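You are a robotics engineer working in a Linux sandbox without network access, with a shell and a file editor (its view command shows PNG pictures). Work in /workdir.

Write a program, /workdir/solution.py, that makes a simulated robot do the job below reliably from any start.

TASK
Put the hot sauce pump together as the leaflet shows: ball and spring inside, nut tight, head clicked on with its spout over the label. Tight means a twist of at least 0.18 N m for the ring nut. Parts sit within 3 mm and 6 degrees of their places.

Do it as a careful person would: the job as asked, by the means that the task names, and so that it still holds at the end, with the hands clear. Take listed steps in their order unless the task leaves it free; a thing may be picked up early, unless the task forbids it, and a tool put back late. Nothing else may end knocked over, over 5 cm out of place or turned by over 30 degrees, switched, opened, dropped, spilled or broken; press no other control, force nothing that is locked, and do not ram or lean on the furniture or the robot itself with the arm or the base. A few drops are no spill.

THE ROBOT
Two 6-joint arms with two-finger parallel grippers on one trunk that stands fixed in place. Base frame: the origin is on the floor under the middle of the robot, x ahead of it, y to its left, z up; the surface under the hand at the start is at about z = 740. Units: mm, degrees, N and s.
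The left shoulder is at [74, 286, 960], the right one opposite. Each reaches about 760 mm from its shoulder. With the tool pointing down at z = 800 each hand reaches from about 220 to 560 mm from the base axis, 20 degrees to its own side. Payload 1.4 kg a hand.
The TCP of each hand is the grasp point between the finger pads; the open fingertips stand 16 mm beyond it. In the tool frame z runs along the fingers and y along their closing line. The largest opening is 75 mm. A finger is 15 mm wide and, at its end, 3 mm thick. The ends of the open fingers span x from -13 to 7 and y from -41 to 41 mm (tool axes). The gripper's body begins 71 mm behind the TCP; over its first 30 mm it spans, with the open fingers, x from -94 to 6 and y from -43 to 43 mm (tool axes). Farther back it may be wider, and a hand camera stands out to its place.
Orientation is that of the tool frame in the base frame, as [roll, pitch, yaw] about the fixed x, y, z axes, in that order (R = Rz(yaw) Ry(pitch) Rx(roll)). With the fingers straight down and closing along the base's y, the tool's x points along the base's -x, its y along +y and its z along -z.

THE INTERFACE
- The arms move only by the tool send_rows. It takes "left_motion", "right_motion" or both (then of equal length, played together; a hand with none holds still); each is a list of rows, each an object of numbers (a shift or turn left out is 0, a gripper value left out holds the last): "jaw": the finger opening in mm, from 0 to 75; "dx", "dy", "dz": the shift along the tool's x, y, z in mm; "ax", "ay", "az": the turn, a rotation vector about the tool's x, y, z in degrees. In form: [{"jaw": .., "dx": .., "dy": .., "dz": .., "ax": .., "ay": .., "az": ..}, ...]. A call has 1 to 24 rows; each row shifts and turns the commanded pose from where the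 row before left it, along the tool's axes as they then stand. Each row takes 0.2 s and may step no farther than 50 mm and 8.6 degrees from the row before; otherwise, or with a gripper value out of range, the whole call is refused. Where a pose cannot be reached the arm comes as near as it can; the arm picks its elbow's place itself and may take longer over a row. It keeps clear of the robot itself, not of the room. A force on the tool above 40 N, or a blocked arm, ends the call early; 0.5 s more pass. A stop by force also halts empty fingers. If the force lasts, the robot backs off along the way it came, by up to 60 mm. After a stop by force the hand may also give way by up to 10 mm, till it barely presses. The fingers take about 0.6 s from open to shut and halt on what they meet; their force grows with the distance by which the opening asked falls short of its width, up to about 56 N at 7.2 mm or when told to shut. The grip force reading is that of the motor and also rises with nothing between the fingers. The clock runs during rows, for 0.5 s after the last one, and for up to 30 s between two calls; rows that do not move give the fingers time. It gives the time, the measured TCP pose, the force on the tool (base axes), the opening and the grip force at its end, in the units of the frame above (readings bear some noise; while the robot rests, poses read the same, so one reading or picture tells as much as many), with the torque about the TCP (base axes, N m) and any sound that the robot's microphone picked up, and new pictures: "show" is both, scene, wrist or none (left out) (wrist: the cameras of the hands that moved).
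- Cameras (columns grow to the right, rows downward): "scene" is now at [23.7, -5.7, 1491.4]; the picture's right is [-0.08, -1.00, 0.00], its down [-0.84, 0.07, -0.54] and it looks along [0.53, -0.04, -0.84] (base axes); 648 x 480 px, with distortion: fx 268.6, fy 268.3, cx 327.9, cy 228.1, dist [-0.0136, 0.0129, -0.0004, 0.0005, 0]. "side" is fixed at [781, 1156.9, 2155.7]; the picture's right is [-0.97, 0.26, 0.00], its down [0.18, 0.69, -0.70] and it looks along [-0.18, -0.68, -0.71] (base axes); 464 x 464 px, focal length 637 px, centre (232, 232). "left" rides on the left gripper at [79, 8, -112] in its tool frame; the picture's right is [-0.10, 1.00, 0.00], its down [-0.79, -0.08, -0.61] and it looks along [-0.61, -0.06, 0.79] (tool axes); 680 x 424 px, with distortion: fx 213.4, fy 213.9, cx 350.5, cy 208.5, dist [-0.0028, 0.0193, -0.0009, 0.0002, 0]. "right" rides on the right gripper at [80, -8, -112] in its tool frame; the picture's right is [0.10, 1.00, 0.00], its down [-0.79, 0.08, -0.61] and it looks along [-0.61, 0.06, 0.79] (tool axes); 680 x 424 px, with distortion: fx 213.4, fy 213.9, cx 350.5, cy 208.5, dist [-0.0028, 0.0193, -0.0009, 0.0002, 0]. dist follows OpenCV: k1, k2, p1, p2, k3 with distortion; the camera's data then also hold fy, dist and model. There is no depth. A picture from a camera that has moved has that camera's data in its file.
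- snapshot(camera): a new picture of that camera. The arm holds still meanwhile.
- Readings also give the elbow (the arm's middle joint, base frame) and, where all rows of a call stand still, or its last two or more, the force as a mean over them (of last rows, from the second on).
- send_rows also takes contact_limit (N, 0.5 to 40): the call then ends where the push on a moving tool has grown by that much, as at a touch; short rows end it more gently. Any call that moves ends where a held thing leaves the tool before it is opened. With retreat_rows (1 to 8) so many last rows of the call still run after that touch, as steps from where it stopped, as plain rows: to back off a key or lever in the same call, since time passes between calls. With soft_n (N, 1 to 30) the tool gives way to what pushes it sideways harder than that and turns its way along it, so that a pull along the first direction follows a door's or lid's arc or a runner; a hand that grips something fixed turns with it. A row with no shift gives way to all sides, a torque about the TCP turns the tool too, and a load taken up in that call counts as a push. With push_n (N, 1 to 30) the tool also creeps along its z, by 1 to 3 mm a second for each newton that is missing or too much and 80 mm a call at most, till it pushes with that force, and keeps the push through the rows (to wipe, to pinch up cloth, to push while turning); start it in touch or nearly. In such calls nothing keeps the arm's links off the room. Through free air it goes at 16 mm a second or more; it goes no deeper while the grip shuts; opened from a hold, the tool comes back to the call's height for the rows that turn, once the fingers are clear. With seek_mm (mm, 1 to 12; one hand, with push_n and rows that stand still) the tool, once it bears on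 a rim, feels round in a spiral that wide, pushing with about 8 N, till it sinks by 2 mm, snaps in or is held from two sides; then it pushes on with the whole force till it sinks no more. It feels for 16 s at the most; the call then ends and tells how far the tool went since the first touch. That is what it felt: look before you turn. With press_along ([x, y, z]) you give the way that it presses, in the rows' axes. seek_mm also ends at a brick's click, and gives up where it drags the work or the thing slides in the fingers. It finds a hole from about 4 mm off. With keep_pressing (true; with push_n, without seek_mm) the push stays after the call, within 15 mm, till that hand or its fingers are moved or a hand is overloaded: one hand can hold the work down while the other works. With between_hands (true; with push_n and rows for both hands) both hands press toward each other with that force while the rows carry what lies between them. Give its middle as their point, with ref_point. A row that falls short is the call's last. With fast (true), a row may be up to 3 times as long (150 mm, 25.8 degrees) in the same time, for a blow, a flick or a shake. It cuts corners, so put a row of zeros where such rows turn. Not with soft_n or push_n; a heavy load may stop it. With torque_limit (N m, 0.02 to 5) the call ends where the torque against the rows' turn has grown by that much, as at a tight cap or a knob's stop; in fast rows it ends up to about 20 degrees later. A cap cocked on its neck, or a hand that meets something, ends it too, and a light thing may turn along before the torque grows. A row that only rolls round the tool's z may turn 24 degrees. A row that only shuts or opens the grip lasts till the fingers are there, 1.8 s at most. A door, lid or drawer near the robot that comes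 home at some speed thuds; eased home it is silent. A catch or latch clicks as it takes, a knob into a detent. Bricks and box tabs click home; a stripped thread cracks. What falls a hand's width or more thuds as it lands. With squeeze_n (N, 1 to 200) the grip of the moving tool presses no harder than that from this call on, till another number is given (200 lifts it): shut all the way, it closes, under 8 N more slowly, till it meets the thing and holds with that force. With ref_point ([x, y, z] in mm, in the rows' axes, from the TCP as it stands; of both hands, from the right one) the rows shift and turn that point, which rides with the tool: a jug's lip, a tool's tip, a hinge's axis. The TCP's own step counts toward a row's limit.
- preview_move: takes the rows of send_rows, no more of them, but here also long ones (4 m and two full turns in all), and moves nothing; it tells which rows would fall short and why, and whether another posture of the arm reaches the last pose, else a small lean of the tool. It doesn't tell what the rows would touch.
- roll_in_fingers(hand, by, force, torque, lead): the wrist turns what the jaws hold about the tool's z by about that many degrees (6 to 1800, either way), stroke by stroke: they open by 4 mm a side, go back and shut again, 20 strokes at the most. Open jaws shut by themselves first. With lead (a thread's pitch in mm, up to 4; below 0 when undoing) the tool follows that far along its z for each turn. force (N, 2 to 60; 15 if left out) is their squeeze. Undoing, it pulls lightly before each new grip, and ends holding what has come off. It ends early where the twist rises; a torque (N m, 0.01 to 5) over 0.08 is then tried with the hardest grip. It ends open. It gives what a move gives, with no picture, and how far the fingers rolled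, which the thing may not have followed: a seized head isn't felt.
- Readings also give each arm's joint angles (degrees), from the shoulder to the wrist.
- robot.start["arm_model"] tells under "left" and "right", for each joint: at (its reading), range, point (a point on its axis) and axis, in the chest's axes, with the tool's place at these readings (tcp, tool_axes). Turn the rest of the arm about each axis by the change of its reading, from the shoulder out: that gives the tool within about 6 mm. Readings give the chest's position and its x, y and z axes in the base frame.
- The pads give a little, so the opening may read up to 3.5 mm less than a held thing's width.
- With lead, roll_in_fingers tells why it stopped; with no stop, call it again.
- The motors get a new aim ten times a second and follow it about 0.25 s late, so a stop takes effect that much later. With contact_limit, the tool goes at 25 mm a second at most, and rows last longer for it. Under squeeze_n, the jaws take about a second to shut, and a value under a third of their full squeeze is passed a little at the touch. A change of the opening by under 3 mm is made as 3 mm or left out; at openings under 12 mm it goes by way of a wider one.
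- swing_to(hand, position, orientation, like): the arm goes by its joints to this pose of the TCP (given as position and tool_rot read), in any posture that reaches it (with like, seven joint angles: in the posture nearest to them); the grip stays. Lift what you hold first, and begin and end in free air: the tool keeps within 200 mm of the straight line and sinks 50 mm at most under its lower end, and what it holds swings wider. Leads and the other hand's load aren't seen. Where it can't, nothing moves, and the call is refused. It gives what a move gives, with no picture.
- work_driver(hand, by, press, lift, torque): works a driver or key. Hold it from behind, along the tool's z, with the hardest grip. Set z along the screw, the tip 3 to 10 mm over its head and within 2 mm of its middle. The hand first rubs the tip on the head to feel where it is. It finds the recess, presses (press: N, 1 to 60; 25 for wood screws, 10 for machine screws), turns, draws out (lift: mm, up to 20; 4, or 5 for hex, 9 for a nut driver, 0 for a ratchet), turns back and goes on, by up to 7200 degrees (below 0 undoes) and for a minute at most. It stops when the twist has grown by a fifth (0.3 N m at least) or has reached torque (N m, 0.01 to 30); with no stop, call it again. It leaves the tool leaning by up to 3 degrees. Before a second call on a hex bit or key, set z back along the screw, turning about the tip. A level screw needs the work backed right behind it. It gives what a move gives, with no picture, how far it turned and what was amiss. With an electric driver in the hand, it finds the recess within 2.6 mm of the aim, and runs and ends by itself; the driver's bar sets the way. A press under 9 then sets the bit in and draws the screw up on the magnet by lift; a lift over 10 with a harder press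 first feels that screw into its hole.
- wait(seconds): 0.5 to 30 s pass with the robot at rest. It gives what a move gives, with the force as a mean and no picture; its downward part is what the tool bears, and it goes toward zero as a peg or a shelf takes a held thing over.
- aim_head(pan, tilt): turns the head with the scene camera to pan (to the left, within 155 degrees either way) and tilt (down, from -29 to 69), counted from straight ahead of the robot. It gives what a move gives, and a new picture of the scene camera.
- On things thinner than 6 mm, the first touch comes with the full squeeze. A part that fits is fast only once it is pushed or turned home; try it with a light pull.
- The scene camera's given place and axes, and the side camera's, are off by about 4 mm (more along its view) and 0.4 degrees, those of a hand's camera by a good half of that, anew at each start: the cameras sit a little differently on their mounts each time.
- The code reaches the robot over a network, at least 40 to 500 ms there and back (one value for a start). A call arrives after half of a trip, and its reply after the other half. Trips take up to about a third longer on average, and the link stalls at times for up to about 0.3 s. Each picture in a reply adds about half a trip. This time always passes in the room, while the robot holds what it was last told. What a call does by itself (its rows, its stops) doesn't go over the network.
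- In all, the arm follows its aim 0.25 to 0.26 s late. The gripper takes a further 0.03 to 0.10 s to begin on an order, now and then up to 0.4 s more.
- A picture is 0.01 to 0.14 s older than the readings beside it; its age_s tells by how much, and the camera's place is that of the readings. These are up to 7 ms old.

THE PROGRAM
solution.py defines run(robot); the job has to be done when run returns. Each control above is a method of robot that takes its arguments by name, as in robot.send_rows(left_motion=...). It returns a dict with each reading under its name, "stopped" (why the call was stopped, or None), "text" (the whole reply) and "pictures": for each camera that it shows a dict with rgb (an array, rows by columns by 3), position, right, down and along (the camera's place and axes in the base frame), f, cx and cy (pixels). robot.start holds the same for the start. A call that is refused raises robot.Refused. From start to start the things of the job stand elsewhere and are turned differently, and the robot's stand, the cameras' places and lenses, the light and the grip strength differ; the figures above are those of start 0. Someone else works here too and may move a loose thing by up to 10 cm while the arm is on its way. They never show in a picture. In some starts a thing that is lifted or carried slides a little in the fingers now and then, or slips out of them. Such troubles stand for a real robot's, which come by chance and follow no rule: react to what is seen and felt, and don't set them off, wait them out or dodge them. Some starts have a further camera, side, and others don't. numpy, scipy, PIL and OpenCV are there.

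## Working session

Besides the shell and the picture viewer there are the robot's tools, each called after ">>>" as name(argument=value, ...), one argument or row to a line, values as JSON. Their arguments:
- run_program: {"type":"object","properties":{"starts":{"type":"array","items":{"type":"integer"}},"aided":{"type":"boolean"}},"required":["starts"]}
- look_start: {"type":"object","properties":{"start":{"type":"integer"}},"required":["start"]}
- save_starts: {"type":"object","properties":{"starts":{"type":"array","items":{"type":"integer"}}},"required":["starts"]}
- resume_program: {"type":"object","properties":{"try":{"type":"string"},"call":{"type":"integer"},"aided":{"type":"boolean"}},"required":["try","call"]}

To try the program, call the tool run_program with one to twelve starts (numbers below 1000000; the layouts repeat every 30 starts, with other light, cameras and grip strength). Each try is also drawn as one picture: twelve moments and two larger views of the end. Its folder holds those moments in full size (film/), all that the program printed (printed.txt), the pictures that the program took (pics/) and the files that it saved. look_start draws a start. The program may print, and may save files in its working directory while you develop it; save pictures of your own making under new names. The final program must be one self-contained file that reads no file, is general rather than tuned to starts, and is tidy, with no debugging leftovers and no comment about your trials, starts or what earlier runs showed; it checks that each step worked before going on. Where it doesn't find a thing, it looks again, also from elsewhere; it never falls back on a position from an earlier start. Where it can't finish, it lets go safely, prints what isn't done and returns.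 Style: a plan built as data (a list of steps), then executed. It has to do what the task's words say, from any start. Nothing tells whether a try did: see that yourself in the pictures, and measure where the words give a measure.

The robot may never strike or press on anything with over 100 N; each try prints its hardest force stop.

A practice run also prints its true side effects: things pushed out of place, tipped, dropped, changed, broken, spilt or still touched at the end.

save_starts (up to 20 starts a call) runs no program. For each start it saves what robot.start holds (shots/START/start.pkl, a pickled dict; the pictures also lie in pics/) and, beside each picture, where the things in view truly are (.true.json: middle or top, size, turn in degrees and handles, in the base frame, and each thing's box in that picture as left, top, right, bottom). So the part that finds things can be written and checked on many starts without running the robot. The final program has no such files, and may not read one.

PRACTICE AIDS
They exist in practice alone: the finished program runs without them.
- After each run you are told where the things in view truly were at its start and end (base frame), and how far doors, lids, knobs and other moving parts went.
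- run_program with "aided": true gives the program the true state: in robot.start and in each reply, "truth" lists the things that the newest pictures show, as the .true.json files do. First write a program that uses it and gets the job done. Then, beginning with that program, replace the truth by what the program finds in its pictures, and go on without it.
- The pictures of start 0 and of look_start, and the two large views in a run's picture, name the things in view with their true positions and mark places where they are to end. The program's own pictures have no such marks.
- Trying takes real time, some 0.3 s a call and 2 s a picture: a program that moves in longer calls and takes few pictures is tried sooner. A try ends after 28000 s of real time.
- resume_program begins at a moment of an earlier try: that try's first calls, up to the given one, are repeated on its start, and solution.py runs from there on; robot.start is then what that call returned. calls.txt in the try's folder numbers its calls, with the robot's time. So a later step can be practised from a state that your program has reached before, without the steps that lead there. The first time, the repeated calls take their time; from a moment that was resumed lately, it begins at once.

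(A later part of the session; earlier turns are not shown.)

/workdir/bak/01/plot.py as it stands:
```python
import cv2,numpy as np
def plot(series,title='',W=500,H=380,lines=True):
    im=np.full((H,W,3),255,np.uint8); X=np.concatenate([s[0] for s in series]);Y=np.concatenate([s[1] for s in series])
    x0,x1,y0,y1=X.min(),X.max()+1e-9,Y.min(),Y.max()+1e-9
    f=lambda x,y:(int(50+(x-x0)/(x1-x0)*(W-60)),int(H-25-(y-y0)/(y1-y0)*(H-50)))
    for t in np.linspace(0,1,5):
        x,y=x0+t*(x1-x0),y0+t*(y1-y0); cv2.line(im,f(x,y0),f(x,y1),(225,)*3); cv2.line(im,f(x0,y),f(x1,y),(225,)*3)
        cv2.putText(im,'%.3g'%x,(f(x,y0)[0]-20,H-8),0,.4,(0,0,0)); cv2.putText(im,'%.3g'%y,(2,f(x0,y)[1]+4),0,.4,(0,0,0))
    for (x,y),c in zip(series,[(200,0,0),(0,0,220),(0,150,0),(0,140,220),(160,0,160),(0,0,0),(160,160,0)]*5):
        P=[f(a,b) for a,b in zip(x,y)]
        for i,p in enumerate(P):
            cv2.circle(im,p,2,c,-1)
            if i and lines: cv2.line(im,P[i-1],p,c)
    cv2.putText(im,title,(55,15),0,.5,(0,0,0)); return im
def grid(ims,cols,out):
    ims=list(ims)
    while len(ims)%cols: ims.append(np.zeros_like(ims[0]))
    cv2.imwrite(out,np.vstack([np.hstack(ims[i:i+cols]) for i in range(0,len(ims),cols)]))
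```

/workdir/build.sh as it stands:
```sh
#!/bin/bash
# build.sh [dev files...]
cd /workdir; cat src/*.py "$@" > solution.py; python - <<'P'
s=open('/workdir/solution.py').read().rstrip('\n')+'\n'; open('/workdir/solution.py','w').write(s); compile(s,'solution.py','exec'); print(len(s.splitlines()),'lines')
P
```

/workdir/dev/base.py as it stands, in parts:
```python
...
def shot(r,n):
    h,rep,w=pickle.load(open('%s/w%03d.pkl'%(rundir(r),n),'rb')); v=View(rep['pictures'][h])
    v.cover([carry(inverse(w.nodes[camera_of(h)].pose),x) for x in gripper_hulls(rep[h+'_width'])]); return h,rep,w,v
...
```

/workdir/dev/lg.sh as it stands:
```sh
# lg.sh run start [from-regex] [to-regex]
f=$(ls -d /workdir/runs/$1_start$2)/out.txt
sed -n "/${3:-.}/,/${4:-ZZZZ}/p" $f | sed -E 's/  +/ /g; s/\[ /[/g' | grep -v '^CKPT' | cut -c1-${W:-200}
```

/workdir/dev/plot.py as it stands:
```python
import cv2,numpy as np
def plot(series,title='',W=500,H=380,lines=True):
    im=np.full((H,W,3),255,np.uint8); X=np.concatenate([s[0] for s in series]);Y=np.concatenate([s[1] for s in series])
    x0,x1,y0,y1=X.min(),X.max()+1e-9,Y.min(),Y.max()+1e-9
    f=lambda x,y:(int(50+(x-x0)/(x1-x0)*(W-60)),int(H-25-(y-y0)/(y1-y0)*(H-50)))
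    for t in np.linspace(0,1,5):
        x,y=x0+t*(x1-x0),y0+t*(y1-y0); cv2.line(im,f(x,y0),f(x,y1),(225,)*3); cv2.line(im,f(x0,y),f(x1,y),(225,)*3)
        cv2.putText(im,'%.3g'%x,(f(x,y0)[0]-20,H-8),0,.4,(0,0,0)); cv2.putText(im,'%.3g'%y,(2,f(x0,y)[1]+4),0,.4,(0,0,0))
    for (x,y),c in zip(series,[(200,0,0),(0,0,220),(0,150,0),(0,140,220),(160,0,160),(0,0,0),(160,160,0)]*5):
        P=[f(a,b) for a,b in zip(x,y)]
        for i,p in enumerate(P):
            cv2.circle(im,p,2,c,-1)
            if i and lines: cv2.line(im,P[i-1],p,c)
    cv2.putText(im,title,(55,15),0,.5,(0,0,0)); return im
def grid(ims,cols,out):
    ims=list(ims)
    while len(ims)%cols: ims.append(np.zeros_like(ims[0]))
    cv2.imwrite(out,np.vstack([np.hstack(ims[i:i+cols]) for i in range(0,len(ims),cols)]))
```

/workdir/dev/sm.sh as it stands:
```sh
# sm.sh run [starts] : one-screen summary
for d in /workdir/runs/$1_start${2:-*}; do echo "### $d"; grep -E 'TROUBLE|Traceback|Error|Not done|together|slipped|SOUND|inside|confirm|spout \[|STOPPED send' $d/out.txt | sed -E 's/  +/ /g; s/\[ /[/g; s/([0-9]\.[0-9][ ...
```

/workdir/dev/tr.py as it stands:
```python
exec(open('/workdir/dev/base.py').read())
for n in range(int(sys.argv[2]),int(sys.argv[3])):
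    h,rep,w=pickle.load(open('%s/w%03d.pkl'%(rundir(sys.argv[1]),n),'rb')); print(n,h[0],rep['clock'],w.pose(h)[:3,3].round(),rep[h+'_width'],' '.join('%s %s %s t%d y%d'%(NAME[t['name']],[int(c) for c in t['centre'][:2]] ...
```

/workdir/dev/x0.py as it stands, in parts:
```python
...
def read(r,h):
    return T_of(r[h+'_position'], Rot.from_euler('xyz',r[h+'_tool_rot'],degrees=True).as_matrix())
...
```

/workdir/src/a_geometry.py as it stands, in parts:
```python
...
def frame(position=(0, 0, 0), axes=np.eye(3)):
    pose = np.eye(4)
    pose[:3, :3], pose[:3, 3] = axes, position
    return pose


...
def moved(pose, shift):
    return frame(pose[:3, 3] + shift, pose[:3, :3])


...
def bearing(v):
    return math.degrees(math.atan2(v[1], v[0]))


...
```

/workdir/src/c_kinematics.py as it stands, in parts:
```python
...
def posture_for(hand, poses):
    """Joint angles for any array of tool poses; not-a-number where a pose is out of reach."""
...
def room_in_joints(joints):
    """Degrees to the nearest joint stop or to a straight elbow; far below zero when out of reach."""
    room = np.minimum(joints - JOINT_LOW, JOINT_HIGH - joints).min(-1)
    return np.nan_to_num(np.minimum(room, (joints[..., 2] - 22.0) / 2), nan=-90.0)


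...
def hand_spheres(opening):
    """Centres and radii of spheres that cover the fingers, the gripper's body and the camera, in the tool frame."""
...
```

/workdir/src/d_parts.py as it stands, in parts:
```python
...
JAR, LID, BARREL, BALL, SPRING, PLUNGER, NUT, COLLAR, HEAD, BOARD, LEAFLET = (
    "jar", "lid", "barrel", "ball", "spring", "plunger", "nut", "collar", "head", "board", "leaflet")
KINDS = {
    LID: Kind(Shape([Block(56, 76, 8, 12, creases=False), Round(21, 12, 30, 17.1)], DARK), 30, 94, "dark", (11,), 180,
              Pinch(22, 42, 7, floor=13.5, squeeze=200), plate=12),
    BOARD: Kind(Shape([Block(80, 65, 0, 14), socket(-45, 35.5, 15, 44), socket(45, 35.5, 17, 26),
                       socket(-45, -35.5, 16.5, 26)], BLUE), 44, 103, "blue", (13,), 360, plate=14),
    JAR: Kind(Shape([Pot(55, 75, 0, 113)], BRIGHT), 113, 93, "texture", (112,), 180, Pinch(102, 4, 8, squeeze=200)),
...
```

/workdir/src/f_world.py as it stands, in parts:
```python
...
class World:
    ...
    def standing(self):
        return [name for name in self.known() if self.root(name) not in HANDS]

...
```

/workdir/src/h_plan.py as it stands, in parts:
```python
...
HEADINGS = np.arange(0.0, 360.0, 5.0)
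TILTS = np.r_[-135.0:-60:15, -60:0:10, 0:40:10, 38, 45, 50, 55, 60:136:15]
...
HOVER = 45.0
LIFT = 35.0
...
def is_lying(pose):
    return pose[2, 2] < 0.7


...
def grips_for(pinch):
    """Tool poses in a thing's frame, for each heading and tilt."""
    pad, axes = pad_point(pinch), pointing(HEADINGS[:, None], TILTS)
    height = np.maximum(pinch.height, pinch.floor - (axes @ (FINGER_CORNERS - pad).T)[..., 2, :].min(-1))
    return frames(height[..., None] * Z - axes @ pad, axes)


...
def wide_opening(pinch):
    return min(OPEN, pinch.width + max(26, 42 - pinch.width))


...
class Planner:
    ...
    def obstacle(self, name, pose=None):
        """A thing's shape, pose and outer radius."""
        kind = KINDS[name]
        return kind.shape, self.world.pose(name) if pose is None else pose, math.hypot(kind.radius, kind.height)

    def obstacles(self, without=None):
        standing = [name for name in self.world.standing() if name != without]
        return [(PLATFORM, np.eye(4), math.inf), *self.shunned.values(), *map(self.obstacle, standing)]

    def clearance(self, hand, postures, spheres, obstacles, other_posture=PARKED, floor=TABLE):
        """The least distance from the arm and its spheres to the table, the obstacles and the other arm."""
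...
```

```bash
cd /workdir; W=200 bash dev/lg.sh 030 44; python dev/tr.py 030:44 1 12 head plunger 2>&1 | tail -12
```

```text
 pic 1 r lid 0.84 board 0.66 head 0.83
 [5 1634s] spout [-1.2 0.81 0.01 -4.28 -1.01 -1.16] 66.34141046278923
 pic 2 r lid 0.77 head 0.81
 pic 3 r lid 0.75 board 0.64 head 0.82
 pic 4 r lid 0.75 board 0.59 head 0.86
 [11 1649s] pick miss [-0.43 0.11 0.02]
 [13 1652s] grip 37.1 54.1
 pic 5 r lid 0.81 board 0.67 head 0.65
 pic 6 r lid 0.83 board 0.67 head 0.81
 [20 1668s] spout [-1. 1.16 0.01 -3.14 -0.42 -0.24] 66.53931506315242
1 r 1633.8 [298. -75. 983.] 74.5 plunger [311, -67] [845, 927] t3 y56 head [267, -63] [906, 943] t4 y-95
2 r 1640.3 [296. -70. 983.] 63.7 plunger [311, -67] [845, 927] t3 y56 head [267, -63] [906, 943] t4 y-95
3 r 1644.2 [300. -67. 961.] 63.7 plunger [311, -67] [845, 927] t3 y56 head [267, -63] [906, 943] t4 y-95
4 r 1649.0 [303. -68. 940.] 63.7 plunger [311, -67] [845, 927] t3 y56 head [267, -63] [906, 943] t4 y-95
5 r 1662.7 [299. -77. 981.] 64.1 plunger [311, -67] [845, 927] t2 y57 head [267, -64] [907, 943] t3 y-94
6 r 1667.7 [298. -74. 985.] 64.1 plunger [311, -67] [845, 927] t2 y57 head [267, -64] [907, 943] t3 y-94
Traceback (most recent call last):
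  File "/workdir/dev/tr.py", line 3, in <module>
    h,rep,w=pickle.load(open('%s/w%03d.pkl'%(rundir(sys.argv[1]),n),'rb')); print(n,h[0],rep['clock'],w.pose(h)[:3,3].round(),rep[h+'_width'],' '.join('%s %s %s t%d y%d'%(NAME[t['name']],[int(c) for c in t['centre'][:2]],[int(c) for c in t['foot_top_z']],t['tilt'],t['yaw']) for t in rep['truth'] if NAME.get(t['name']) in sys.argv[4:]))
                        ~~~~^^^^^^^^^^^^^^^^^^^^^^^^^^^^^^^^^^^^^^^^^^^^^
FileNotFoundError: [Errno 2] No such file or directory: '/workdir/runs/030_start44/w007.pkl'
```

```bash
cd /workdir; mkdir -p bak/08 && cp src/* bak/08/; ./build.sh dev/hook.py dev/d1.py; df -h /workdir | tail -1
```

```text
2571 lines
/dev/vda        252G   12G   70G  15% /
```

>>> run_program(
  starts=[77,79,81,82,83,86],
  aided=true,
)

```text
start 77: the program ran to its end; ended at 1241 s after 343 calls; force stops 1, the hardest at 40 N; side effects: none; picture: runs/031_start77/film.png
truly, at the start (base frame, mm): steel sauce jar middle [511.0, -22.0, 796.0], turned -3.0 degrees; pump lid middle [594.0, 153.0, 755.0], turned -101.0 degrees; pump barrel middle [483.0, -387.0, 792.0], turned 108.0 degrees; valve ball middle [533.0, -375.0, 747.0], turned -78.0 degrees; pump spring middle [596.0, -224.0, 774.0], turned -71.0 degrees; pump plunger middle [394.0, -113.0, 780.0], turned 32.0 degrees; portion collar middle [445.0, 161.0, 747.0], turned -2.0 degrees; ring nut middle [388.0, -199.0, 750.0], turned 0.0 degrees; spout head middle [313.0, -13.0, 754.0], turned -29.0 degrees; drying board middle [610.0, -217.0, 762.0], turned -116.0 degrees
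truly, at the end (base frame, mm): steel sauce jar middle [295.0, 41.0, 796.0], turned -5.0 degrees; pump lid middle [295.0, 41.0, 860.0], turned 175.0 degrees; portion collar middle [295.0, 41.0, 889.0], turned -33.0 degrees; ring nut middle [295.0, 41.0, 871.0], turned 28.0 degrees; spout head middle [291.0, -1.0, 926.0], turned -5.0 degrees

start 79: the program ran to its end; ended at 1380 s after 402 calls; force stops 0; side effects: none; picture: runs/031_start79/film.png
truly, at the start (base frame, mm): steel sauce jar middle [462.0, -58.0, 796.0], turned -95.0 degrees; pump lid middle [571.0, 221.0, 755.0], turned 179.0 degrees; pump barrel middle [346.0, -160.0, 792.0], turned -114.0 degrees; valve ball middle [439.0, -467.0, 747.0], turned 95.0 degrees; pump spring middle [465.0, -419.0, 760.0], turned -110.0 degrees; pump plunger middle [392.0, -438.0, 780.0], turned 112.0 degrees; portion collar middle [343.0, 32.0, 747.0], turned 43.0 degrees; ring nut middle [218.0, -191.0, 750.0], turned 3.0 degrees; spout head middle [598.0, -40.0, 754.0], turned 8.0 degrees; drying board middle [470.0, -280.0, 762.0], turned -90.0 degrees
truly, at the end (base frame, mm): steel sauce jar middle [309.0, -37.0, 796.0], turned -94.0 degrees; pump lid middle [309.0, -37.0, 860.0], turned 85.0 degrees; portion collar middle [308.0, -37.0, 889.0], turned 139.0 degrees; ring nut middle [309.0, -37.0, 871.0], turned 2.0 degrees; spout head middle [266.0, -33.0, 926.0], turned -95.0 degrees; drying board middle [470.0, -280.0, 762.0], turned -90.0 degrees

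start 81: the program ran to its end; ended at 1173 s after 347 calls; force stops 0; side effects: none; picture: runs/031_start81/film.png
truly, at the start (base frame, mm): steel sauce jar middle [573.0, 64.0, 796.0], turned -10.0 degrees; pump lid middle [553.0, 256.0, 755.0], turned -120.0 degrees; pump barrel middle [562.0, -56.0, 792.0], turned -89.0 degrees; valve ball middle [335.0, -67.0, 747.0], turned 76.0 degrees; pump spring middle [471.0, -331.0, 760.0], turned 40.0 degrees; pump plunger middle [376.0, -200.0, 780.0], turned -45.0 degrees; portion collar middle [383.0, 136.0, 747.0], turned -4.0 degrees; ring nut middle [288.0, -311.0, 750.0], turned 162.0 degrees; spout head middle [399.0, 398.0, 754.0], turned -85.0 degrees; drying board middle [470.0, -130.0, 762.0], turned -90.0 degrees
truly, at the end (base frame, mm): steel sauce jar middle [309.0, 64.0, 796.0], turned -1.0 degrees; pump lid middle [309.0, 64.0, 860.0], turned 178.0 degrees; pump barrel middle [308.0, 64.0, 826.0], turned -61.0 degrees; pump spring middle [307.0, 63.0, 825.0], turned 107.0 degrees; pump plunger middle [308.0, 64.0, 885.0], turned -7.0 degrees; portion collar middle [308.0, 63.0, 889.0], turned -19.0 degrees; ring nut middle [309.0, 64.0, 871.0], turned -88.0 degrees; spout head middle [307.0, 21.0, 925.0], turned -2.0 degrees

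start 82: the program ran to its end; ended at 1410 s after 461 calls; force stops 0; side effects: none; picture: runs/031_start82/film.png
truly, at the start (base frame, mm): steel sauce jar middle [513.0, -154.0, 796.0], turned 8.0 degrees; pump lid middle [532.0, 60.0, 755.0], turned -73.0 degrees; pump barrel middle [383.0, -117.0, 792.0], turned 71.0 degrees; valve ball middle [440.0, -432.0, 747.0], turned -120.0 degrees; pump spring middle [553.0, -316.0, 774.0], turned 35.0 degrees; pump plunger middle [490.0, -525.0, 780.0], turned -130.0 degrees; portion collar middle [649.0, -97.0, 747.0], turned 148.0 degrees; ring nut middle [537.0, -455.0, 750.0], turned -89.0 degrees; spout head middle [659.0, -251.0, 754.0], turned -33.0 degrees; drying board middle [520.0, -330.0, 762.0], turned -90.0 degrees
truly, at the end (base frame, mm): steel sauce jar middle [300.0, -69.0, 796.0], turned 8.0 degrees; pump lid middle [300.0, -68.0, 860.0], turned -172.0 degrees; pump barrel middle [300.0, -68.0, 826.0], turned 109.0 degrees; valve ball middle [300.0, -69.0, 793.0], turned 120.0 degrees; pump spring middle [302.0, -68.0, 825.0], turned -28.0 degrees; pump plunger middle [301.0, -68.0, 886.0], turned -25.0 degrees; portion collar middle [301.0, -69.0, 889.0], turned -176.0 degrees; ring nut middle [300.0, -68.0, 872.0], turned 29.0 degrees; spout head middle [704.0, -338.0, 754.0], turned -31.0 degrees; drying board middle [522.0, -330.0, 762.0], turned -91.0 degrees; red tape gun middle [379.0, 759.0, 769.0], turned 10.0 degrees

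start 83: the program ran to its end; ended at 1221 s after 332 calls; force stops 0; side effects: none; picture: runs/031_start83/film.png
truly, at the start (base frame, mm): steel sauce jar middle [521.0, -1.0, 796.0], turned -112.0 degrees; pump lid middle [263.0, 218.0, 755.0], turned -87.0 degrees; pump barrel middle [331.0, -229.0, 792.0], turned 14.0 degrees; valve ball middle [429.0, -120.0, 761.0], turned 50.0 degrees; pump spring middle [593.0, -168.0, 760.0], turned -71.0 degrees; pump plunger middle [474.0, -194.0, 794.0], turned 96.0 degrees; portion collar middle [377.0, -14.0, 747.0], turned -49.0 degrees; ring nut middle [408.0, -408.0, 750.0], turned -29.0 degrees; spout head middle [485.0, 220.0, 754.0], turned 173.0 degrees; drying board middle [479.0, -189.0, 762.0], turned -99.0 degrees
truly, at the end (base frame, mm): steel sauce jar middle [303.0, 36.0, 796.0], turned -112.0 degrees; pump lid middle [303.0, 36.0, 860.0], turned -113.0 degrees; portion collar middle [303.0, 36.0, 889.0], turned -56.0 degrees; ring nut middle [303.0, 36.0, 871.0], turned 31.0 degrees; spout head middle [263.0, 53.0, 926.0], turned -114.0 degrees

start 86: the program ran to its end; ended at 1362 s after 385 calls; force stops 0; side effects: none; picture: runs/031_start86/film.png
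truly, at the start (base frame, mm): steel sauce jar middle [585.0, 15.0, 796.0], turned 70.0 degrees; pump lid middle [317.0, 107.0, 755.0], turned -114.0 degrees; pump barrel middle [480.0, -458.0, 792.0], turned 15.0 degrees; valve ball middle [598.0, -215.0, 747.0], turned -10.0 degrees; pump spring middle [585.0, -257.0, 760.0], turned -161.0 degrees; pump plunger middle [432.0, -271.0, 794.0], turned 0.0 degrees; portion collar middle [319.0, -116.0, 747.0], turned 41.0 degrees; ring nut middle [244.0, -314.0, 750.0], turned 157.0 degrees; spout head middle [449.0, 302.0, 754.0], turned 36.0 degrees; drying board middle [463.0, -261.0, 762.0], turned -86.0 degrees
truly, at the end (base frame, mm): steel sauce jar middle [331.0, 49.0, 796.0], turned 72.0 degrees; pump lid middle [331.0, 49.0, 860.0], turned -108.0 degrees; portion collar middle [331.0, 49.0, 889.0], turned 45.0 degrees; ring nut middle [331.0, 49.0, 871.0], turned -44.0 degrees; spout head middle [371.0, 36.0, 926.0], turned 73.0 degrees; drying board middle [463.0, -261.0, 762.0], turned -86.0 degrees
```

```bash
cd /workdir; bash dev/sm.sh 031 | grep -v -E 'confirm|inside' 
```

```text
### /workdir/runs/031_start77
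 STOPPED send_rows stopped in row 3 (left hand): it sank and bears again, or is held from two sides; the commanded pose is now the measured one
 SOUND ['heard: snap']
 STOPPED send_rows stopped in row 3 (left hand): the force on the tool passed its limit at 40 N (the readings are from after the stop); the commanded pose is now the meas
 !! TROUBLE the left arm stopped: stopped in row 3 (left hand): the force on the tool passed its limit at 40 N (the readings are from after the stop); the commanded pose 
 [341 1235s] spout [2.58 -0.57 0.02 0.52 0.56 0.24] 66.60
The pump is together.
### /workdir/runs/031_start79
 STOPPED send_rows stopped in row 8 (left hand): the held thing left the tool; the commanded pose is now the measured one
 !! TROUBLE the left arm stopped: stopped in row 8 (left hand): the held thing left the tool; the commanded pose is now the measured one @ play < travel < go_to < inspect
 STOPPED send_rows stopped in row 9 (left hand): the held thing left the tool; the commanded pose is now the measured one
 !! TROUBLE the left arm stopped: stopped in row 9 (left hand): the held thing left the tool; the commanded pose is now the measured one @ play < ease < settle < lift < p
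 SOUND ['heard: snap']
 [400 1374s] spout [0.02 0.41 -0. -1.55 0.62 -0.37] 66.41
The pump is together.
### /workdir/runs/031_start81
 STOPPED send_rows stopped in row 12 (left hand): the arm was blocked; the commanded pose is now the measured one
 !! TROUBLE the left arm stopped: stopped in row 12 (left hand): the arm was blocked; the commanded pose is now the measured one @ play < ease < drag_jar < fetch_jar < ca
 SOUND ['heard: snap']
 [345 1167s] spout [1.38 -0.41 -0. 0.99 -0.24 -0.55] 66.33
The pump is together.
### /workdir/runs/031_start82
 SOUND ['heard: thud']
 STOPPED send_rows stopped in row 11 (right hand): the held thing left the tool; the commanded pose is now the measured one
 !! TROUBLE the right arm stopped: stopped in row 11 (right hand): the held thing left the tool; the commanded pose is now the measured one @ play < ease < settle < lift 
 STOPPED send_rows stopped in row 5 (right hand): the held thing left the tool; the commanded pose is now the measured one
 !! TROUBLE the right arm stopped: stopped in row 5 (right hand): the held thing left the tool; the commanded pose is now the measured one @ play < travel < go_to < set_d
 STOPPED send_rows stopped in row 3 (right hand): it sank and bears again, or is held from two sides; the commanded pose is now the measured one
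 !! TROUBLE the head is not where it was @ give_lost < expect < close_on < pick < relay
 !! TROUBLE neither hand can move the head @ relay < fetch < install < fit < carry_out < carry_out
 !! TROUBLE neither hand can move the head @ relay < fetch < install < fit < carry_out < carry_out
 !! TROUBLE neither hand can move the head @ relay < fetch < install < fit < carry_out < carry_out
 !! TROUBLE neither hand can move the head @ relay < fetch < install < fit < carry_out < carry_out
 !! TROUBLE neither hand can move the head @ relay < fetch < install < fit < carry_out < carry_out
 !! TROUBLE neither hand can move the head @ relay < fetch < install < fit < carry_out < carry_out
 !! TROUBLE neither hand can move the head @ relay < fetch < install < fit < carry_out < carry_out
 !! TROUBLE neither hand can move the head @ relay < fetch < install < fit < carry_out < carry_out
 !! TROUBLE neither hand can move the head @ relay < fetch < install < fit < carry_out < carry_out
Not done: click the head on; turn the spout over the label; take the hands away.
### /workdir/runs/031_start83
 !! TROUBLE the collar is not where it was @ give_lost < expect < close_on < pick < relay
 STOPPED send_rows stopped in row 3 (left hand): it sank and bears again, or is held from two sides; the commanded pose is now the measured one
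 SOUND ['heard: snap']
 [330 1215s] spout [2.21 -0.67 0. -0.86 0.37 -1.17] 66.30
The pump is together.
### /workdir/runs/031_start86
 !! TROUBLE the lid is not where it was @ give_lost < expect < close_on < pick < relay
 SOUND ['heard: snap']
 [383 1357s] spout [0.93 -0.4 -0.01 -0.14 0.86 0.84] 67.50
The pump is together.
```

View /workdir/runs/031_start82/film.png

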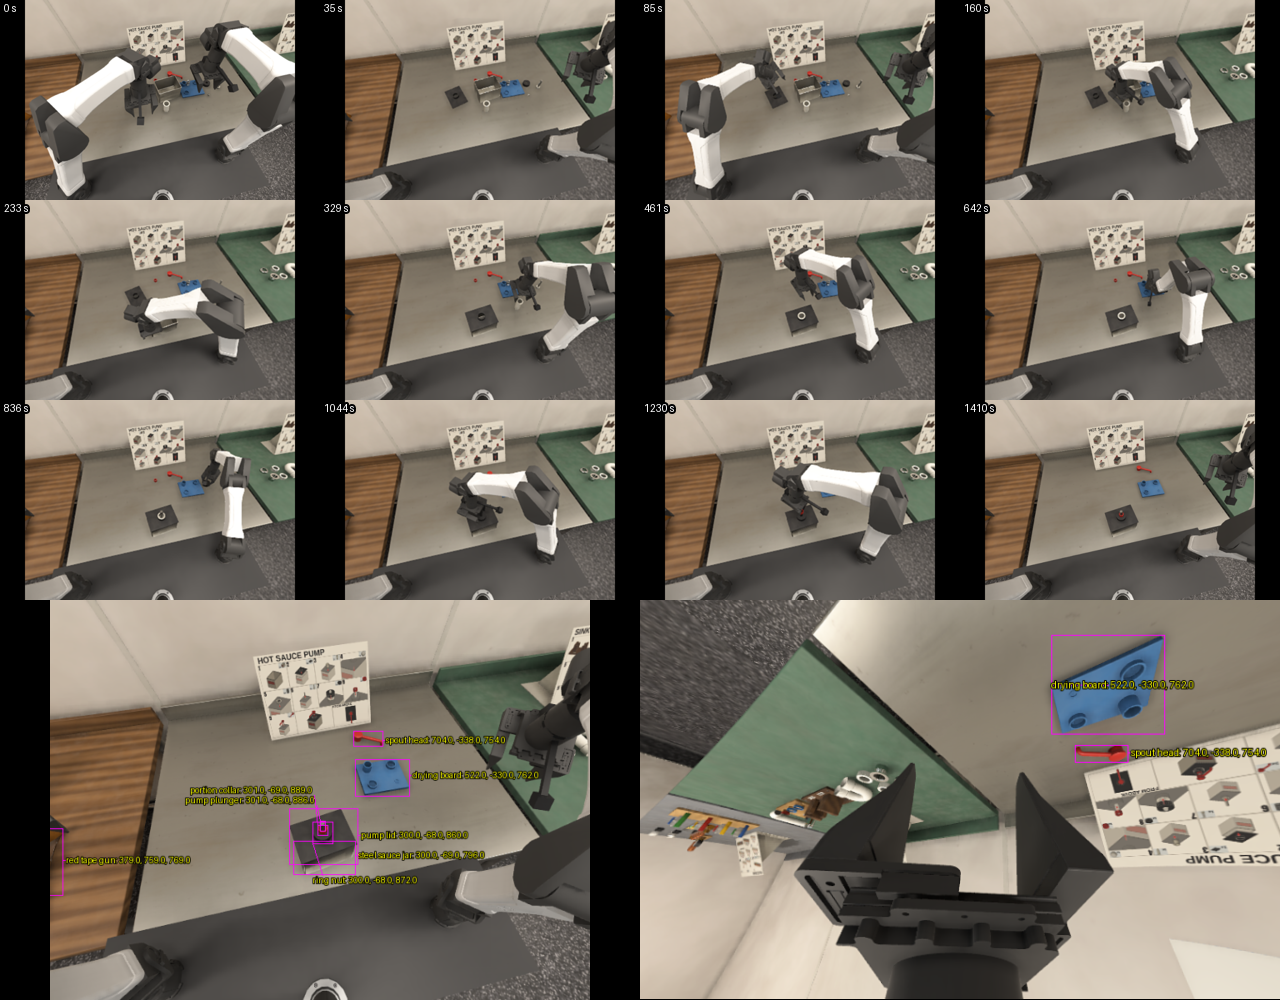

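```bash
cd /workdir; cat src/c_kinematics.py; W=200 bash dev/lg.sh 031 82 'click the head' 'neither'
```

```text
# --------------------------------------------------------------------------- the arms' build

HANDS = ("left", "right")
MIRROR = {"left": -1, "right": 1}
SHOULDER = {"left": np.array([60.0, 300.0, 959.6]), "right": np.array([60.0, -300.0, 959.6])}
JOINT_LOW = np.array([-148.0, -88.0, 2.0, -88.0, 2.0, -118.0])
JOINT_HIGH = np.array([173.0, 118.0, 175.0, 88.0, 178.0, 118.0])
JOINT_ZERO = np.array([0.0, 0.0, 0.0, 0.0, 90.0, 0.0])
JOINT_AXIS = (2, 1, 1, 1, 0, 2)
LINK = np.array([(0, 0, 0), (20.5, 0, 0), (0, 0, 264), (-60, 0, 244.9), (0, 0, 74), (0, 0, 166)], float)
TCP_OFFSET = np.array([44.0, 0.0, 0.0])
FINGER_TIP = 16.0
FINGER_BACK = 6.0
# A finger's sections in the tool frame: z, its thickness, and x of its slanted edge.
FINGER = np.array([(16, 3.0, -2.0), (13, 3.6, -5.2), (6, 4.9, -11.9), (-4, 6.5, -19.6), (-15, 9.2, -26.4),
                   (-30, 15.8, -36.4), (-45, 22.0, -47.5), (-71, 32.0, -94.0)])
FINGER_CORNERS = np.array([(FINGER_BACK, 0, FINGER_TIP), (FINGER[0, 2], 0, FINGER_TIP)])


def about(axis, degrees):
    """Rotation matrices about x, y or z (0, 1, 2), for any array of angles."""
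    a = np.radians(degrees)
    i, j = (axis + 1) % 3, (axis + 2) % 3
    m = np.zeros(np.shape(a) + (3, 3))
    m[..., axis, axis] = 1
    m[..., i, i] = m[..., j, j] = np.cos(a)
    m[..., j, i], m[..., i, j] = np.sin(a), -np.sin(a)
    return m


def frames(positions, axes):
    poses = np.zeros(np.broadcast_shapes(np.shape(positions)[:-1], np.shape(axes)[:-2]) + (4, 4))
    poses[..., :3, :3], poses[..., :3, 3], poses[..., 3, 3] = axes, positions, 1
    return poses


def joint_sign(hand, index):
    return 1 if JOINT_AXIS[index] == 1 else MIRROR[hand]


def joint_frames(hand, joints):
    """Place and axes of each joint, for any array of postures."""
    joints = np.asarray(joints, float)
    place, axes, found = SHOULDER[hand], np.eye(3), []
    for i, axis in enumerate(JOINT_AXIS):
        place = place + axes @ LINK[i]
        axes = axes @ about(axis, joint_sign(hand, i) * (joints[..., i] - JOINT_ZERO[i]))
        found.append((place, axes))
    return found


def tool_pose(hand, joints):
    place, axes = joint_frames(hand, joints)[-1]
    return frames(place + axes @ TCP_OFFSET, axes)


def posture_for(hand, poses):
    """Joint angles for any array of tool poses; not-a-number where a pose is out of reach."""
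    axes = poses[..., :3, :3]
    wrist = poses[..., :3, 3] - axes @ (TCP_OFFSET + LINK[5]) - SHOULDER[hand]
    heading = np.degrees(np.arctan2(wrist[..., 1], wrist[..., 0]))
    axes = about(2, -heading) @ axes
    side = -np.degrees(np.arcsin(np.clip(axes[..., 1, 2], -1, 1)))
    pitch = np.arctan2(axes[..., 0, 2], axes[..., 2, 2]) % (2 * math.pi)
    rest = about(0, -side) @ about(1, -np.degrees(pitch)) @ axes
    roll = np.degrees(np.arctan2(rest[..., 1, 0], rest[..., 0, 0]))
    out = np.hypot(wrist[..., 0], wrist[..., 1]) - LINK[1, 0] - LINK[4, 2] * np.sin(pitch)
    up = wrist[..., 2] - LINK[4, 2] * np.cos(pitch)
    upper, fore = norm(LINK[2]), norm(LINK[3])
    cosine = (out ** 2 + up ** 2 - upper ** 2 - fore ** 2) / (2 * upper * fore)
    bend = np.arccos(np.where(np.abs(cosine) <= 1, cosine, np.nan))
    shoulder = np.degrees(np.arctan2(out, up) - np.arctan2(fore * np.sin(bend), upper + fore * np.cos(bend)))
    elbow = np.degrees(bend + math.atan2(-LINK[3, 0], LINK[3, 2]))
    m = MIRROR[hand]
    return np.stack([m * heading, shoulder, elbow, np.degrees(pitch) - shoulder - elbow, 90 + m * side, m * roll], -1)


def room_in_joints(joints):
    """Degrees to the nearest joint stop or to a straight elbow; far below zero when out of reach."""
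    room = np.minimum(joints - JOINT_LOW, JOINT_HIGH - joints).min(-1)
    return np.nan_to_num(np.minimum(room, (joints[..., 2] - 22.0) / 2), nan=-90.0)


def pointing(heading, tilt):
    """Tool axes with the fingers down, leaning by tilt toward the heading, and the camera behind them."""
    return about(2, heading) @ about(1, -np.asarray(tilt, float)) @ np.diag([-1.0, 1.0, -1.0])


def finger_outline(opening):
    """The fingers' edges as the hand's own camera sees them."""
    lines = []
    for side in (-1, 1):
        back = [np.array([FINGER_BACK, side * (opening / 2 + thick), z]) for z, thick, _ in FINGER[1:-1]]
        slant = [np.array([x, side * opening / 2, z]) for z, _, x in FINGER[1:-1]]
        lines += [(a, b, side * Y) for a, b in zip(back, back[1:])]
        lines += [(a, b, -side * Y) for a, b in zip(slant, slant[1:])]
    return Shape([Wires(lines)], DARK)


def gripper_hulls(opening):
    """Corner points of convex pieces that cover the gripper, in the tool frame."""
    hulls = [np.array([(x, y, z) for x in (-94, 8) for y in (-50, 50) for z in (-68, -100)], float)]
    for side in (-1, 1):
        rings = [[(FINGER_BACK, side * opening / 2, z), (FINGER_BACK, side * (opening / 2 + thick), z),
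                  (x, side * opening / 2, z)] for z, thick, x in FINGER]
        hulls += [np.array(a + b) for a, b in zip(rings, rings[1:])]
    return hulls


def hand_spheres(opening):
    """Centres and radii of spheres that cover the fingers, the gripper's body and the camera, in the tool frame."""
    spheres = []
    for z in (14, 9, 3, -4, -12, -21, -31, -43, -57):
        thick, slant = (np.interp(-z, -FINGER[:, 0], FINGER[:, i]) for i in (1, 2))
        r = thick / 2
        for x in np.linspace(FINGER_BACK - r, slant + r, 2 if z > 0 else 3):
            spheres += [(x, side * (opening / 2 + r), z, r - min(z, 0) / 15) for side in (-1, 1)]
    spheres += [(x, y, -86, 22) for x in (-78, -44, -10) for y in (-40, 0, 40)]
    spheres += [(-44, 0, -120, 45), (-44, 0, -166, 48), (20, 0, -128, 22), (52, 0, -128, 20)]
    spheres += [(87, y, -118, 20) for y in (-14, 14)]
    return np.array(spheres, float)


def arm_spheres(hand, joints, spheres):
    """Centres, for any array of postures, and radii of the given tool-frame spheres and of those along the arm."""
    chain = joint_frames(hand, joints)
    place, axes = chain[-1]
    on_tool = place[..., None, :] + (spheres[:, :3] + TCP_OFFSET) @ np.swapaxes(axes, -1, -2)
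    on_links = [chain[3][0] + share * (chain[2][0] - chain[3][0]) for share in (0, 0.25, 0.5, 0.75, 1)]
    return np.concatenate([on_tool, np.stack(on_links, -2)], -2), np.r_[spheres[:, 3], np.full(len(on_links), 55.0)]


===== click the head on
 [405 1302s] relay head right 45.92858358584189 [370. -240.] 45.0
 pic 212 r head 0.90
 pic 213 r head 0.10
 pic 214 r board 0.53 head 0.00
 pic 215 r head 0.02
 !! TROUBLE the head is not where it was @ give_lost < expect < close_on < pick < relay
 after pick head [704, -338] z[740, 769] yaw-31.0 tilt0
click the head on: the head is not where it was
 recover; truth: lid [300, -68] z[845, 875] yaw-172.0 tilt0 | jar [300, -69] z[740, 853] yaw8.0 tilt0 | nut [300, -68] z[861, 882] yaw29.0 tilt0 | head [704, -338] z[740, 769] yaw-31.0 tilt0 | collar 
 pic 216 r 
 pic 217 r 
 pic 218 r board 0.70
 pic 219 r board 0.66
 pic 220 r 
 pic 221 r lid 0.64 board 0.67
 [423 1347s] found head [(739 -276 739 m0.64 s0.80), (741 -275 739 m0.48 s0.45)]
 !! TROUBLE neither hand can move the head @ relay < fetch < install < fit < carry_out < carry_out
click the head on: neither hand can move the head
 recover; truth: lid [300, -68] z[845, 875] yaw-172.0 tilt0 | jar [300, -69] z[740, 853] yaw8.0 tilt0 | nut [300, -68] z[861, 882] yaw29.0 tilt0 | head [704, -338] z[740, 769] yaw-31.0 tilt0 | collar 
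 pic 222 r lid 0.41 board 0.64 head 0.85
 !! TROUBLE neither hand can move the head @ relay < fetch < install < fit < carry_out < carry_out
click the head on: neither hand can move the head
 recover; truth: lid [300, -68] z[845, 875] yaw-172.0 tilt0 | jar [300, -69] z[740, 853] yaw8.0 tilt0 | nut [300, -68] z[861, 882] yaw29.0 tilt0 | head [704, -338] z[740, 769] yaw-31.0 tilt0 | collar 
 pic 223 r lid 0.54 board 0.63
 !! TROUBLE neither hand can move the head @ relay < fetch < install < fit < carry_out < carry_out
click the head on: neither hand can move the head
 recover; truth: lid [300, -68] z[845, 875] yaw-172.0 tilt0 | jar [300, -69] z[740, 853] yaw8.0 tilt0 | nut [300, -68] z[861, 882] yaw29.0 tilt0 | head [704, -338] z[740, 769] yaw-31.0 tilt0 | collar 
 pic 224 r lid 0.77 board 0.63
 !! TROUBLE neither hand can move the head @ relay < fetch < install < fit < carry_out < carry_out
click the head on: neither hand can move the head
 recover; truth: lid [300, -68] z[845, 875] yaw-172.0 tilt0 | jar [300, -69] z[740, 853] yaw8.0 tilt0 | nut [300, -68] z[861, 882] yaw29.0 tilt0 | head [704, -338] z[740, 769] yaw-31.0 tilt0 | collar 
 pic 225 r lid 0.91
 !! TROUBLE neither hand can move the head @ relay < fetch < install < fit < carry_out < carry_out
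click the head on: neither hand can move the head
 recover; truth: lid [300, -68] z[845, 875] yaw-172.0 tilt0 | jar [300, -69] z[740, 853] yaw8.0 tilt0 | nut [300, -68] z[861, 882] yaw29.0 tilt0 | head [704, -338] z[740, 769] yaw-31.0 tilt0 | collar 
 pic 226 r lid 0.88
 !! TROUBLE neither hand can move the head @ relay < fetch < install < fit < carry_out < carry_out
click the head on: neither hand can move the head
 recover; truth: lid [300, -68] z[845, 875] yaw-172.0 tilt0 | jar [300, -69] z[740, 853] yaw8.0 tilt0 | nut [300, -68] z[861, 882] yaw29.0 tilt0 | head [704, -338] z[740, 769] yaw-31.0 tilt0 | collar 
 pic 227 r lid 0.88
 !! TROUBLE neither hand can move the head @ relay < fetch < install < fit < carry_out < carry_out
click the head on: neither hand can move the head
 recover; truth: lid [300, -68] z[845, 875] yaw-172.0 tilt0 | jar [300, -69] z[740, 853] yaw8.0 tilt0 | nut [300, -68] z[861, 882] yaw29.0 tilt0 | head [704, -338] z[740, 769] yaw-31.0 tilt0 | collar 
 pic 228 r lid 0.90
 !! TROUBLE neither hand can move the head @ relay < fetch < install < fit < carry_out < carry_out
click the head on: neither hand can move the head
 recover; truth: lid [300, -68] z[845, 875] yaw-172.0 tilt0 | jar [300, -69] z[740, 853] yaw8.0 tilt0 | nut [300, -68] z[861, 882] yaw29.0 tilt0 | head [704, -338] z[740, 769] yaw-31.0 tilt0 | collar 
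 pic 229 r lid 0.89
 !! TROUBLE neither hand can move the head @ relay < fetch < install < fit < carry_out < carry_out
click the head on: neither hand can move the head
 TRUTH head [704, -338] z[740, 769] yaw-31.0 tilt0 | jar [300, -69] z[740, 853] yaw8.0 tilt0 | plunger [301, -68] z[845, 926] yaw-25.0 tilt0 cpu 15
Not done: click the head on; turn the spout over the label; take the hands away.
===== let go and take the hands away
 recover; truth: lid [300, -68] z[845, 875] yaw-172.0 tilt0 | jar [300, -69] z[740, 853] yaw8.0 tilt0 | nut [300, -68] z[861, 882] yaw29.0 tilt0 | head [704, -338] z[740, 769] yaw-31.0 tilt0 | collar 
 pic 230 r lid 0.88
 TRUTH jar [300, -69] z[740, 853] yaw8.0 tilt0 cpu 0
```

```bash
cd /workdir; cat > dev/why.py <<'P'
exec(open('/workdir/dev/base.py').read())
h,rep,w,v=shot(sys.argv[1],int(sys.argv[2])); name=sys.argv[3]; hand=sys.argv[4]; pl=Planner(w)
pose=w.pose(name); kind=KINDS[name]; pinch=kind.side_pinch if is_lying(pose) else kind.pinch
print({n:(w.pose(n)[:3,3].round(),round(bearing(w.pose(n)[:3,0]))) for n in (name,BOARD,LEAFLET)})
G=pose@grips_for(pinch); op=wide_opening(pinch); obs=pl.obstacles(name)+[pl.obstacle(name,pose)]
names=['platform']+[n for n in w.standing() if n!=name]+[name]
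for j,t in enumerate(TILTS):
  for i,hd in enumerate(HEADINGS):
    T=G[i,j]; V=np.array([T,moved(T,LIFT*Z),T@frame(-HOVER/2*Z),T@frame(-HOVER*Z)]); P=posture_for(hand,V); r=room_in_joints(P)
    if r.min()>-3 and i%2==0:
        sp=hand_spheres(op); sp[sp[:,2]>5,3]-=4
        cl={n:pl.clearance(hand,P,sp,[o],floor=-math.inf).min() for n,o in zip(names,obs)}; cl['table']=pl.clearance(hand,P[:1],sp,[]).min()
        print(t,round(bearing(-T[:3,0])),'room',r.round(),P[0].round(),{k:round(x) for k,x in cl.items() if x<12})
P
python dev/why.py 031:82 229 head right | head -70
```

```text
{'head': (array([ 742., -275.,  740.]), -28), 'board': (array([ 539., -313.,  739.]), -89), 'leaflet': (array([ 796., -153.,  740.]), -85)}
50.0 -18 room [ 4.  4. 12. 17.] [  6.  82.  31.  19. 108.  16.] {'board': -2, 'head': -8}
50.0 -8 room [ 9.  8. 15. 20.] [ 4. 78. 40. 13. 99.  8.] {'board': -19, 'head': -4}
50.0 2 room [10. 10. 16. 21.] [ 2. 77. 42. 11. 90.  0.] {'board': -19, 'head': 0}
50.0 12 room [ 9.  9. 16. 20.] [ 0. 78. 40. 13. 81. -7.] {'board': -6, 'head': 5}
50.0 22 room [ 5.  4. 13. 18.] [ -1.  82.  32.  19.  73. -15.] {'board': -2, 'head': 10}
55.0 -28 room [ 6.  6. 13. 17.] [  8.  82.  33.  15. 119.  23.] {'board': -2, 'head': -3, 'table': 0}
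55.0 -18 room [12. 12. 18. 22.] [  6.  76.  46.   5. 110.  15.] {'board': -14, 'head': -8, 'table': 0}
55.0 -8 room [15. 15. 20. 25.] [  4.  74.  52.  -0. 100.   7.] {'board': -31, 'head': -5, 'table': 0}
55.0 2 room [16. 16. 21. 26.] [ 2. 73. 54. -2. 90.  0.] {'board': -31, 'head': -1, 'table': 0}
55.0 12 room [15. 15. 21. 25.] [ 0. 74. 52. -1. 81. -7.] {'board': -14, 'head': 3, 'table': 0}
55.0 22 room [12. 12. 18. 23.] [ -2.  76.  47.   4.  71. -14.] {'board': -14, 'head': 8, 'table': 0}
55.0 32 room [ 6.  6. 13. 18.] [ -4.  82.  35.  14.  62. -22.] {'board': -14, 'table': 0}
60.0 -28 room [12. 12. 17. 21.] [  9.  78.  46.   2. 121.  21.] {'board': -3, 'head': -3, 'table': -14}
60.0 -18 room [17. 17. 22. 26.] [  7.  74.  55.  -7. 111.  13.] {'board': -27, 'head': -8, 'table': -14}
60.0 -8 room [19. 19. 24. 28.] [  4.  72.  60. -11. 101.   6.] {'board': -27, 'head': -6, 'table': -14}
60.0 2 room [20. 20. 25. 29.] [  2.  71.  62. -13.  90.   0.] {'board': -27, 'head': -2, 'table': -14}
60.0 12 room [19. 20. 24. 29.] [ -0.  72.  60. -12.  80.  -6.] {'board': -27, 'head': 2, 'table': -14}
60.0 22 room [17. 17. 22. 26.] [ -2.  74.  56.  -7.  69. -13.] {'board': -27, 'head': 6, 'table': -14}
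60.0 32 room [12. 13. 18. 22.] [ -4.  78.  47.   1.  60. -20.] {'board': -23, 'head': 12, 'table': -14}
60.0 42 room [ 2.  2. 10. 15.] [ -6.  87.  25.  18.  50. -29.] {'board': -16, 'table': -14}
60.0 -38 room [-1.  0.  9. 14.] [ 10.  90.  20.  21. 130.  29.] {'head': -2, 'table': -14}
75.0 -28 room [20. 21. 24. 28.] [ 10.  78.  61. -30. 127.  12.] {'board': -6, 'head': -4, 'table': -52}
75.0 -18 room [23. 25. 28. 32.] [  8.  75.  69. -37. 115.   7.] {'board': -20, 'head': -6, 'table': -52}
75.0 -8 room [26. 27. 30. 34.] [  5.  73.  73. -41. 103.   4.] {'board': -24, 'head': -8, 'table': -52}
75.0 2 room [26. 28. 31. 35.] [  2.  73.  75. -42.  91.   0.] {'board': -24, 'head': -7, 'table': -52}
75.0 12 room [26. 27. 30. 34.] [ -1.  73.  73. -41.  78.  -3.] {'board': -24, 'head': -5, 'table': -52}
75.0 22 room [24. 25. 28. 32.] [ -3.  75.  69. -37.  66.  -7.] {'board': -24, 'head': -2, 'table': -52}
75.0 32 room [20. 21. 25. 28.] [ -6.  77.  62. -31.  54. -11.] {'board': -23, 'head': 3, 'table': -52}
75.0 42 room [14. 16. 19. 22.] [ -8.  82.  50. -20.  43. -17.] {'board': -12, 'head': 9, 'table': -52}
75.0 52 room [ 1.  5.  8. 12.] [ -9.  94.  23.   2.  32. -25.] {'board': 11, 'head': 9, 'table': -52}
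75.0 -38 room [13. 15. 18. 22.] [ 12.  83.  49. -19. 138.  17.] {'head': -2, 'table': -52}
90.0 167 room [19. 22. 23. 22.] [ 11.  86.  61. -57. 130.  -0.] {'board': -6, 'head': -4, 'table': -88}
90.0 167 room [23. 26. 21. 16.] [  9.  83.  69. -62. 117.  -0.] {'board': -16, 'head': -5, 'table': -88}
90.0 167 room [23. 25. 18. 13.] [  6.  81.  73. -65. 104.  -0.] {'board': -28, 'head': -6, 'table': -88}
90.0 167 room [22. 24. 17. 12.] [  2.  81.  75. -66.  91.  -0.] {'board': -28, 'head': -9, 'table': -88}
90.0 167 room [23. 25. 18. 13.] [ -1.  81.  74. -65.  77.  -0.] {'board': -22, 'head': -12, 'table': -88}
90.0 167 room [24. 26. 21. 16.] [ -4.  83.  69. -62.  64.  -0.] {'board': -22, 'head': -14, 'table': -88}
90.0 167 room [20. 22. 24. 21.] [ -7.  86.  62. -58.  51.  -0.] {'board': -22, 'head': -14, 'table': -88}
90.0 167 room [14. 17. 18. 21.] [ -9.  91.  49. -50.  39.  -0.] {'board': -18, 'head': -7, 'table': -88}
90.0 167 room [-2.  7.  7. 11.] [-11. 105.  19. -34.  28.  -0.] {'board': -10, 'head': -8, 'table': -88}
90.0 167 room [13. 16. 17. 21.] [ 14.  92.  48. -50. 142.  -0.] {'board': -2, 'head': 0, 'table': -88}
105.0 152 room [10. 12.  7.  2.] [ 12. 103.  41. -74. 128. -12.] {'board': -26, 'head': -5, 'table': -117}
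105.0 162 room [ 9.  8.  3. -2.] [  9.  98.  54. -79. 116.  -8.] {'board': -51, 'head': -4, 'table': -117}
105.0 -158 room [ 9.  8.  3. -3.] [ -4.  97.  55. -79.  65.   7.] {'board': -55, 'head': -13, 'table': -117}
105.0 -148 room [10. 11.  7.  1.] [ -7. 103.  43. -75.  53.  12.] {'board': -50, 'head': -19, 'table': -117}
```

```bash
cd /workdir; cat dev/pall.sh; ls dev; cat dev/$(grep -o 'dev/[a-z_0-9]*\.py' dev/pall.sh | head -1 | cut -d/ -f2); ls shots | head -40 | tr '\n' ' '
```

```text
export OMP_NUM_THREADS=1 OPENBLAS_NUM_THREADS=1; timeout 550 python /workdir/dev/pl.py "$@" 2>&1 | sed -E 's/\.0+[0-9]?\b//g; s/  */ /g; s/ right/ R/g; s/ left/ L/g' | grep -v '\] \[\]$' | awk '/== start/{printf "\n"} {printf "%s |",$0}' | sed -E 's/ fit [a-z]+ [LR] [0-9]+ [0-9]+;//g; s/jar path/P/g; s/\.[0-9]+//g' | cut -c1-700
ba.py
base.py
bl.py
bl2.py
bl3.py
cal0.py
cfg.py
cr.py
crops.py
cs.py
d1.py
d2.py
dims.py
dims2.py
ds.py
ds_ball.pkl
ds_barrel.pkl
ds_collar.pkl
ds_head.pkl
ds_nut.pkl
ds_plunger.pkl
ds_spring.pkl
e4.py
ed.py
err.pkl
errfit.py
fall.sh
fd.py
fingers.py
h1.py
hc.py
hc2.py
hc3.py
hd.py
hook.py
ht.py
ih.py
jar1.py
kinfit.py
lg.sh
lib.py
m1.py
m2.py
meas.py
meas2.py
mos.py
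ov.py
pall.sh
pd.py
pl.py
plot.py
q1.py
r.py
rp.py
s1.py
s2.py
sl.py
sm.sh
spr.py
stiff.py
sv.py
t1.py
top.py
tp.py
tr.py
tv.py
why.py
wy.py
x0.py
x1.py
x2.py
zo.py
exec(open('/workdir/dev/base.py').read())
import json,re
def layout(s):
    tr={}
    for f in glob.glob('/workdir/shots/%d/pics/*.true.json'%s):
        for t in json.load(open(f))['things']:
            if t['name'] in NAME: tr[NAME[t['name']]]=t
    return tr
class FakeRobot:
    Refused=Exception
    def __init__(s,st): s.start=st
def tp(t,n):
    if not t['tilt'] or n in (BALL,LEAFLET): return tpose(t)
    k=KINDS[n]; return frame([*t['centre'][:2],740],turn(Z*t['yaw']))@frame((0,k.height/2,k.lying[0]),turn(k.lying[1]*X))
class Dry(Worker):
    def note(s,*a):
        if a[0] in ('relay','fit','jar path'): print('   ',*[np.round(x,0) if isinstance(x,(float,np.ndarray)) else x for x in a])
    def locate(s,n): pass
    def pick(s,n,m): pass
    def set_down(s,h,n,g): s.world.put(n,g,ON_TABLE)
    def drag_jar(s,end):
        m=s.planner.best_drag(end)
        if not m.hand: raise Trouble('no drag')
        print('    drag',m.hand,round(m.cost),m.grip[:2,3].round(),round(angle_between(m.grip[:3,2],-Z)),m.goal()[:2,3].round()); s.world.put(JAR,m.goal(),ON_TABLE)
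    def fit(s,f):
        if f.part not in s.world.known(): return
        m=s.fetch(f); print('    fit',f.part,m.hand,round(m.cost),round(angle_between(m.grip[:3,2],-Z)),end=';')
        s.world.put(f.part,s.level(f.base,f.seat),SEATED,f.base)
for s in map(int,sys.argv[1:]):
    w=Dry(FakeRobot(pickle.load(open('/workdir/shots/%d/start.pkl'%s,'rb')))); t0=time.time()
    for n,t in layout(s).items(): w.world.put(n,tp(t,n),ON_TABLE)
    print('== start',s,w.world.pose(JAR)[:2,3])
    try:
        w.fetch_jar()
        for st in PLAN:
            if st.fitting: w.fit(st.fitting)
    except Trouble as e: print('TROUBLE',e)
    print(' time %.0f'%(time.time()-t0))
0 1 10 11 12 13 14 15 16 17 18 19 2 20 21 22 23 24 25 26 27 28 29 3 4 5 6 7 8 9 
```

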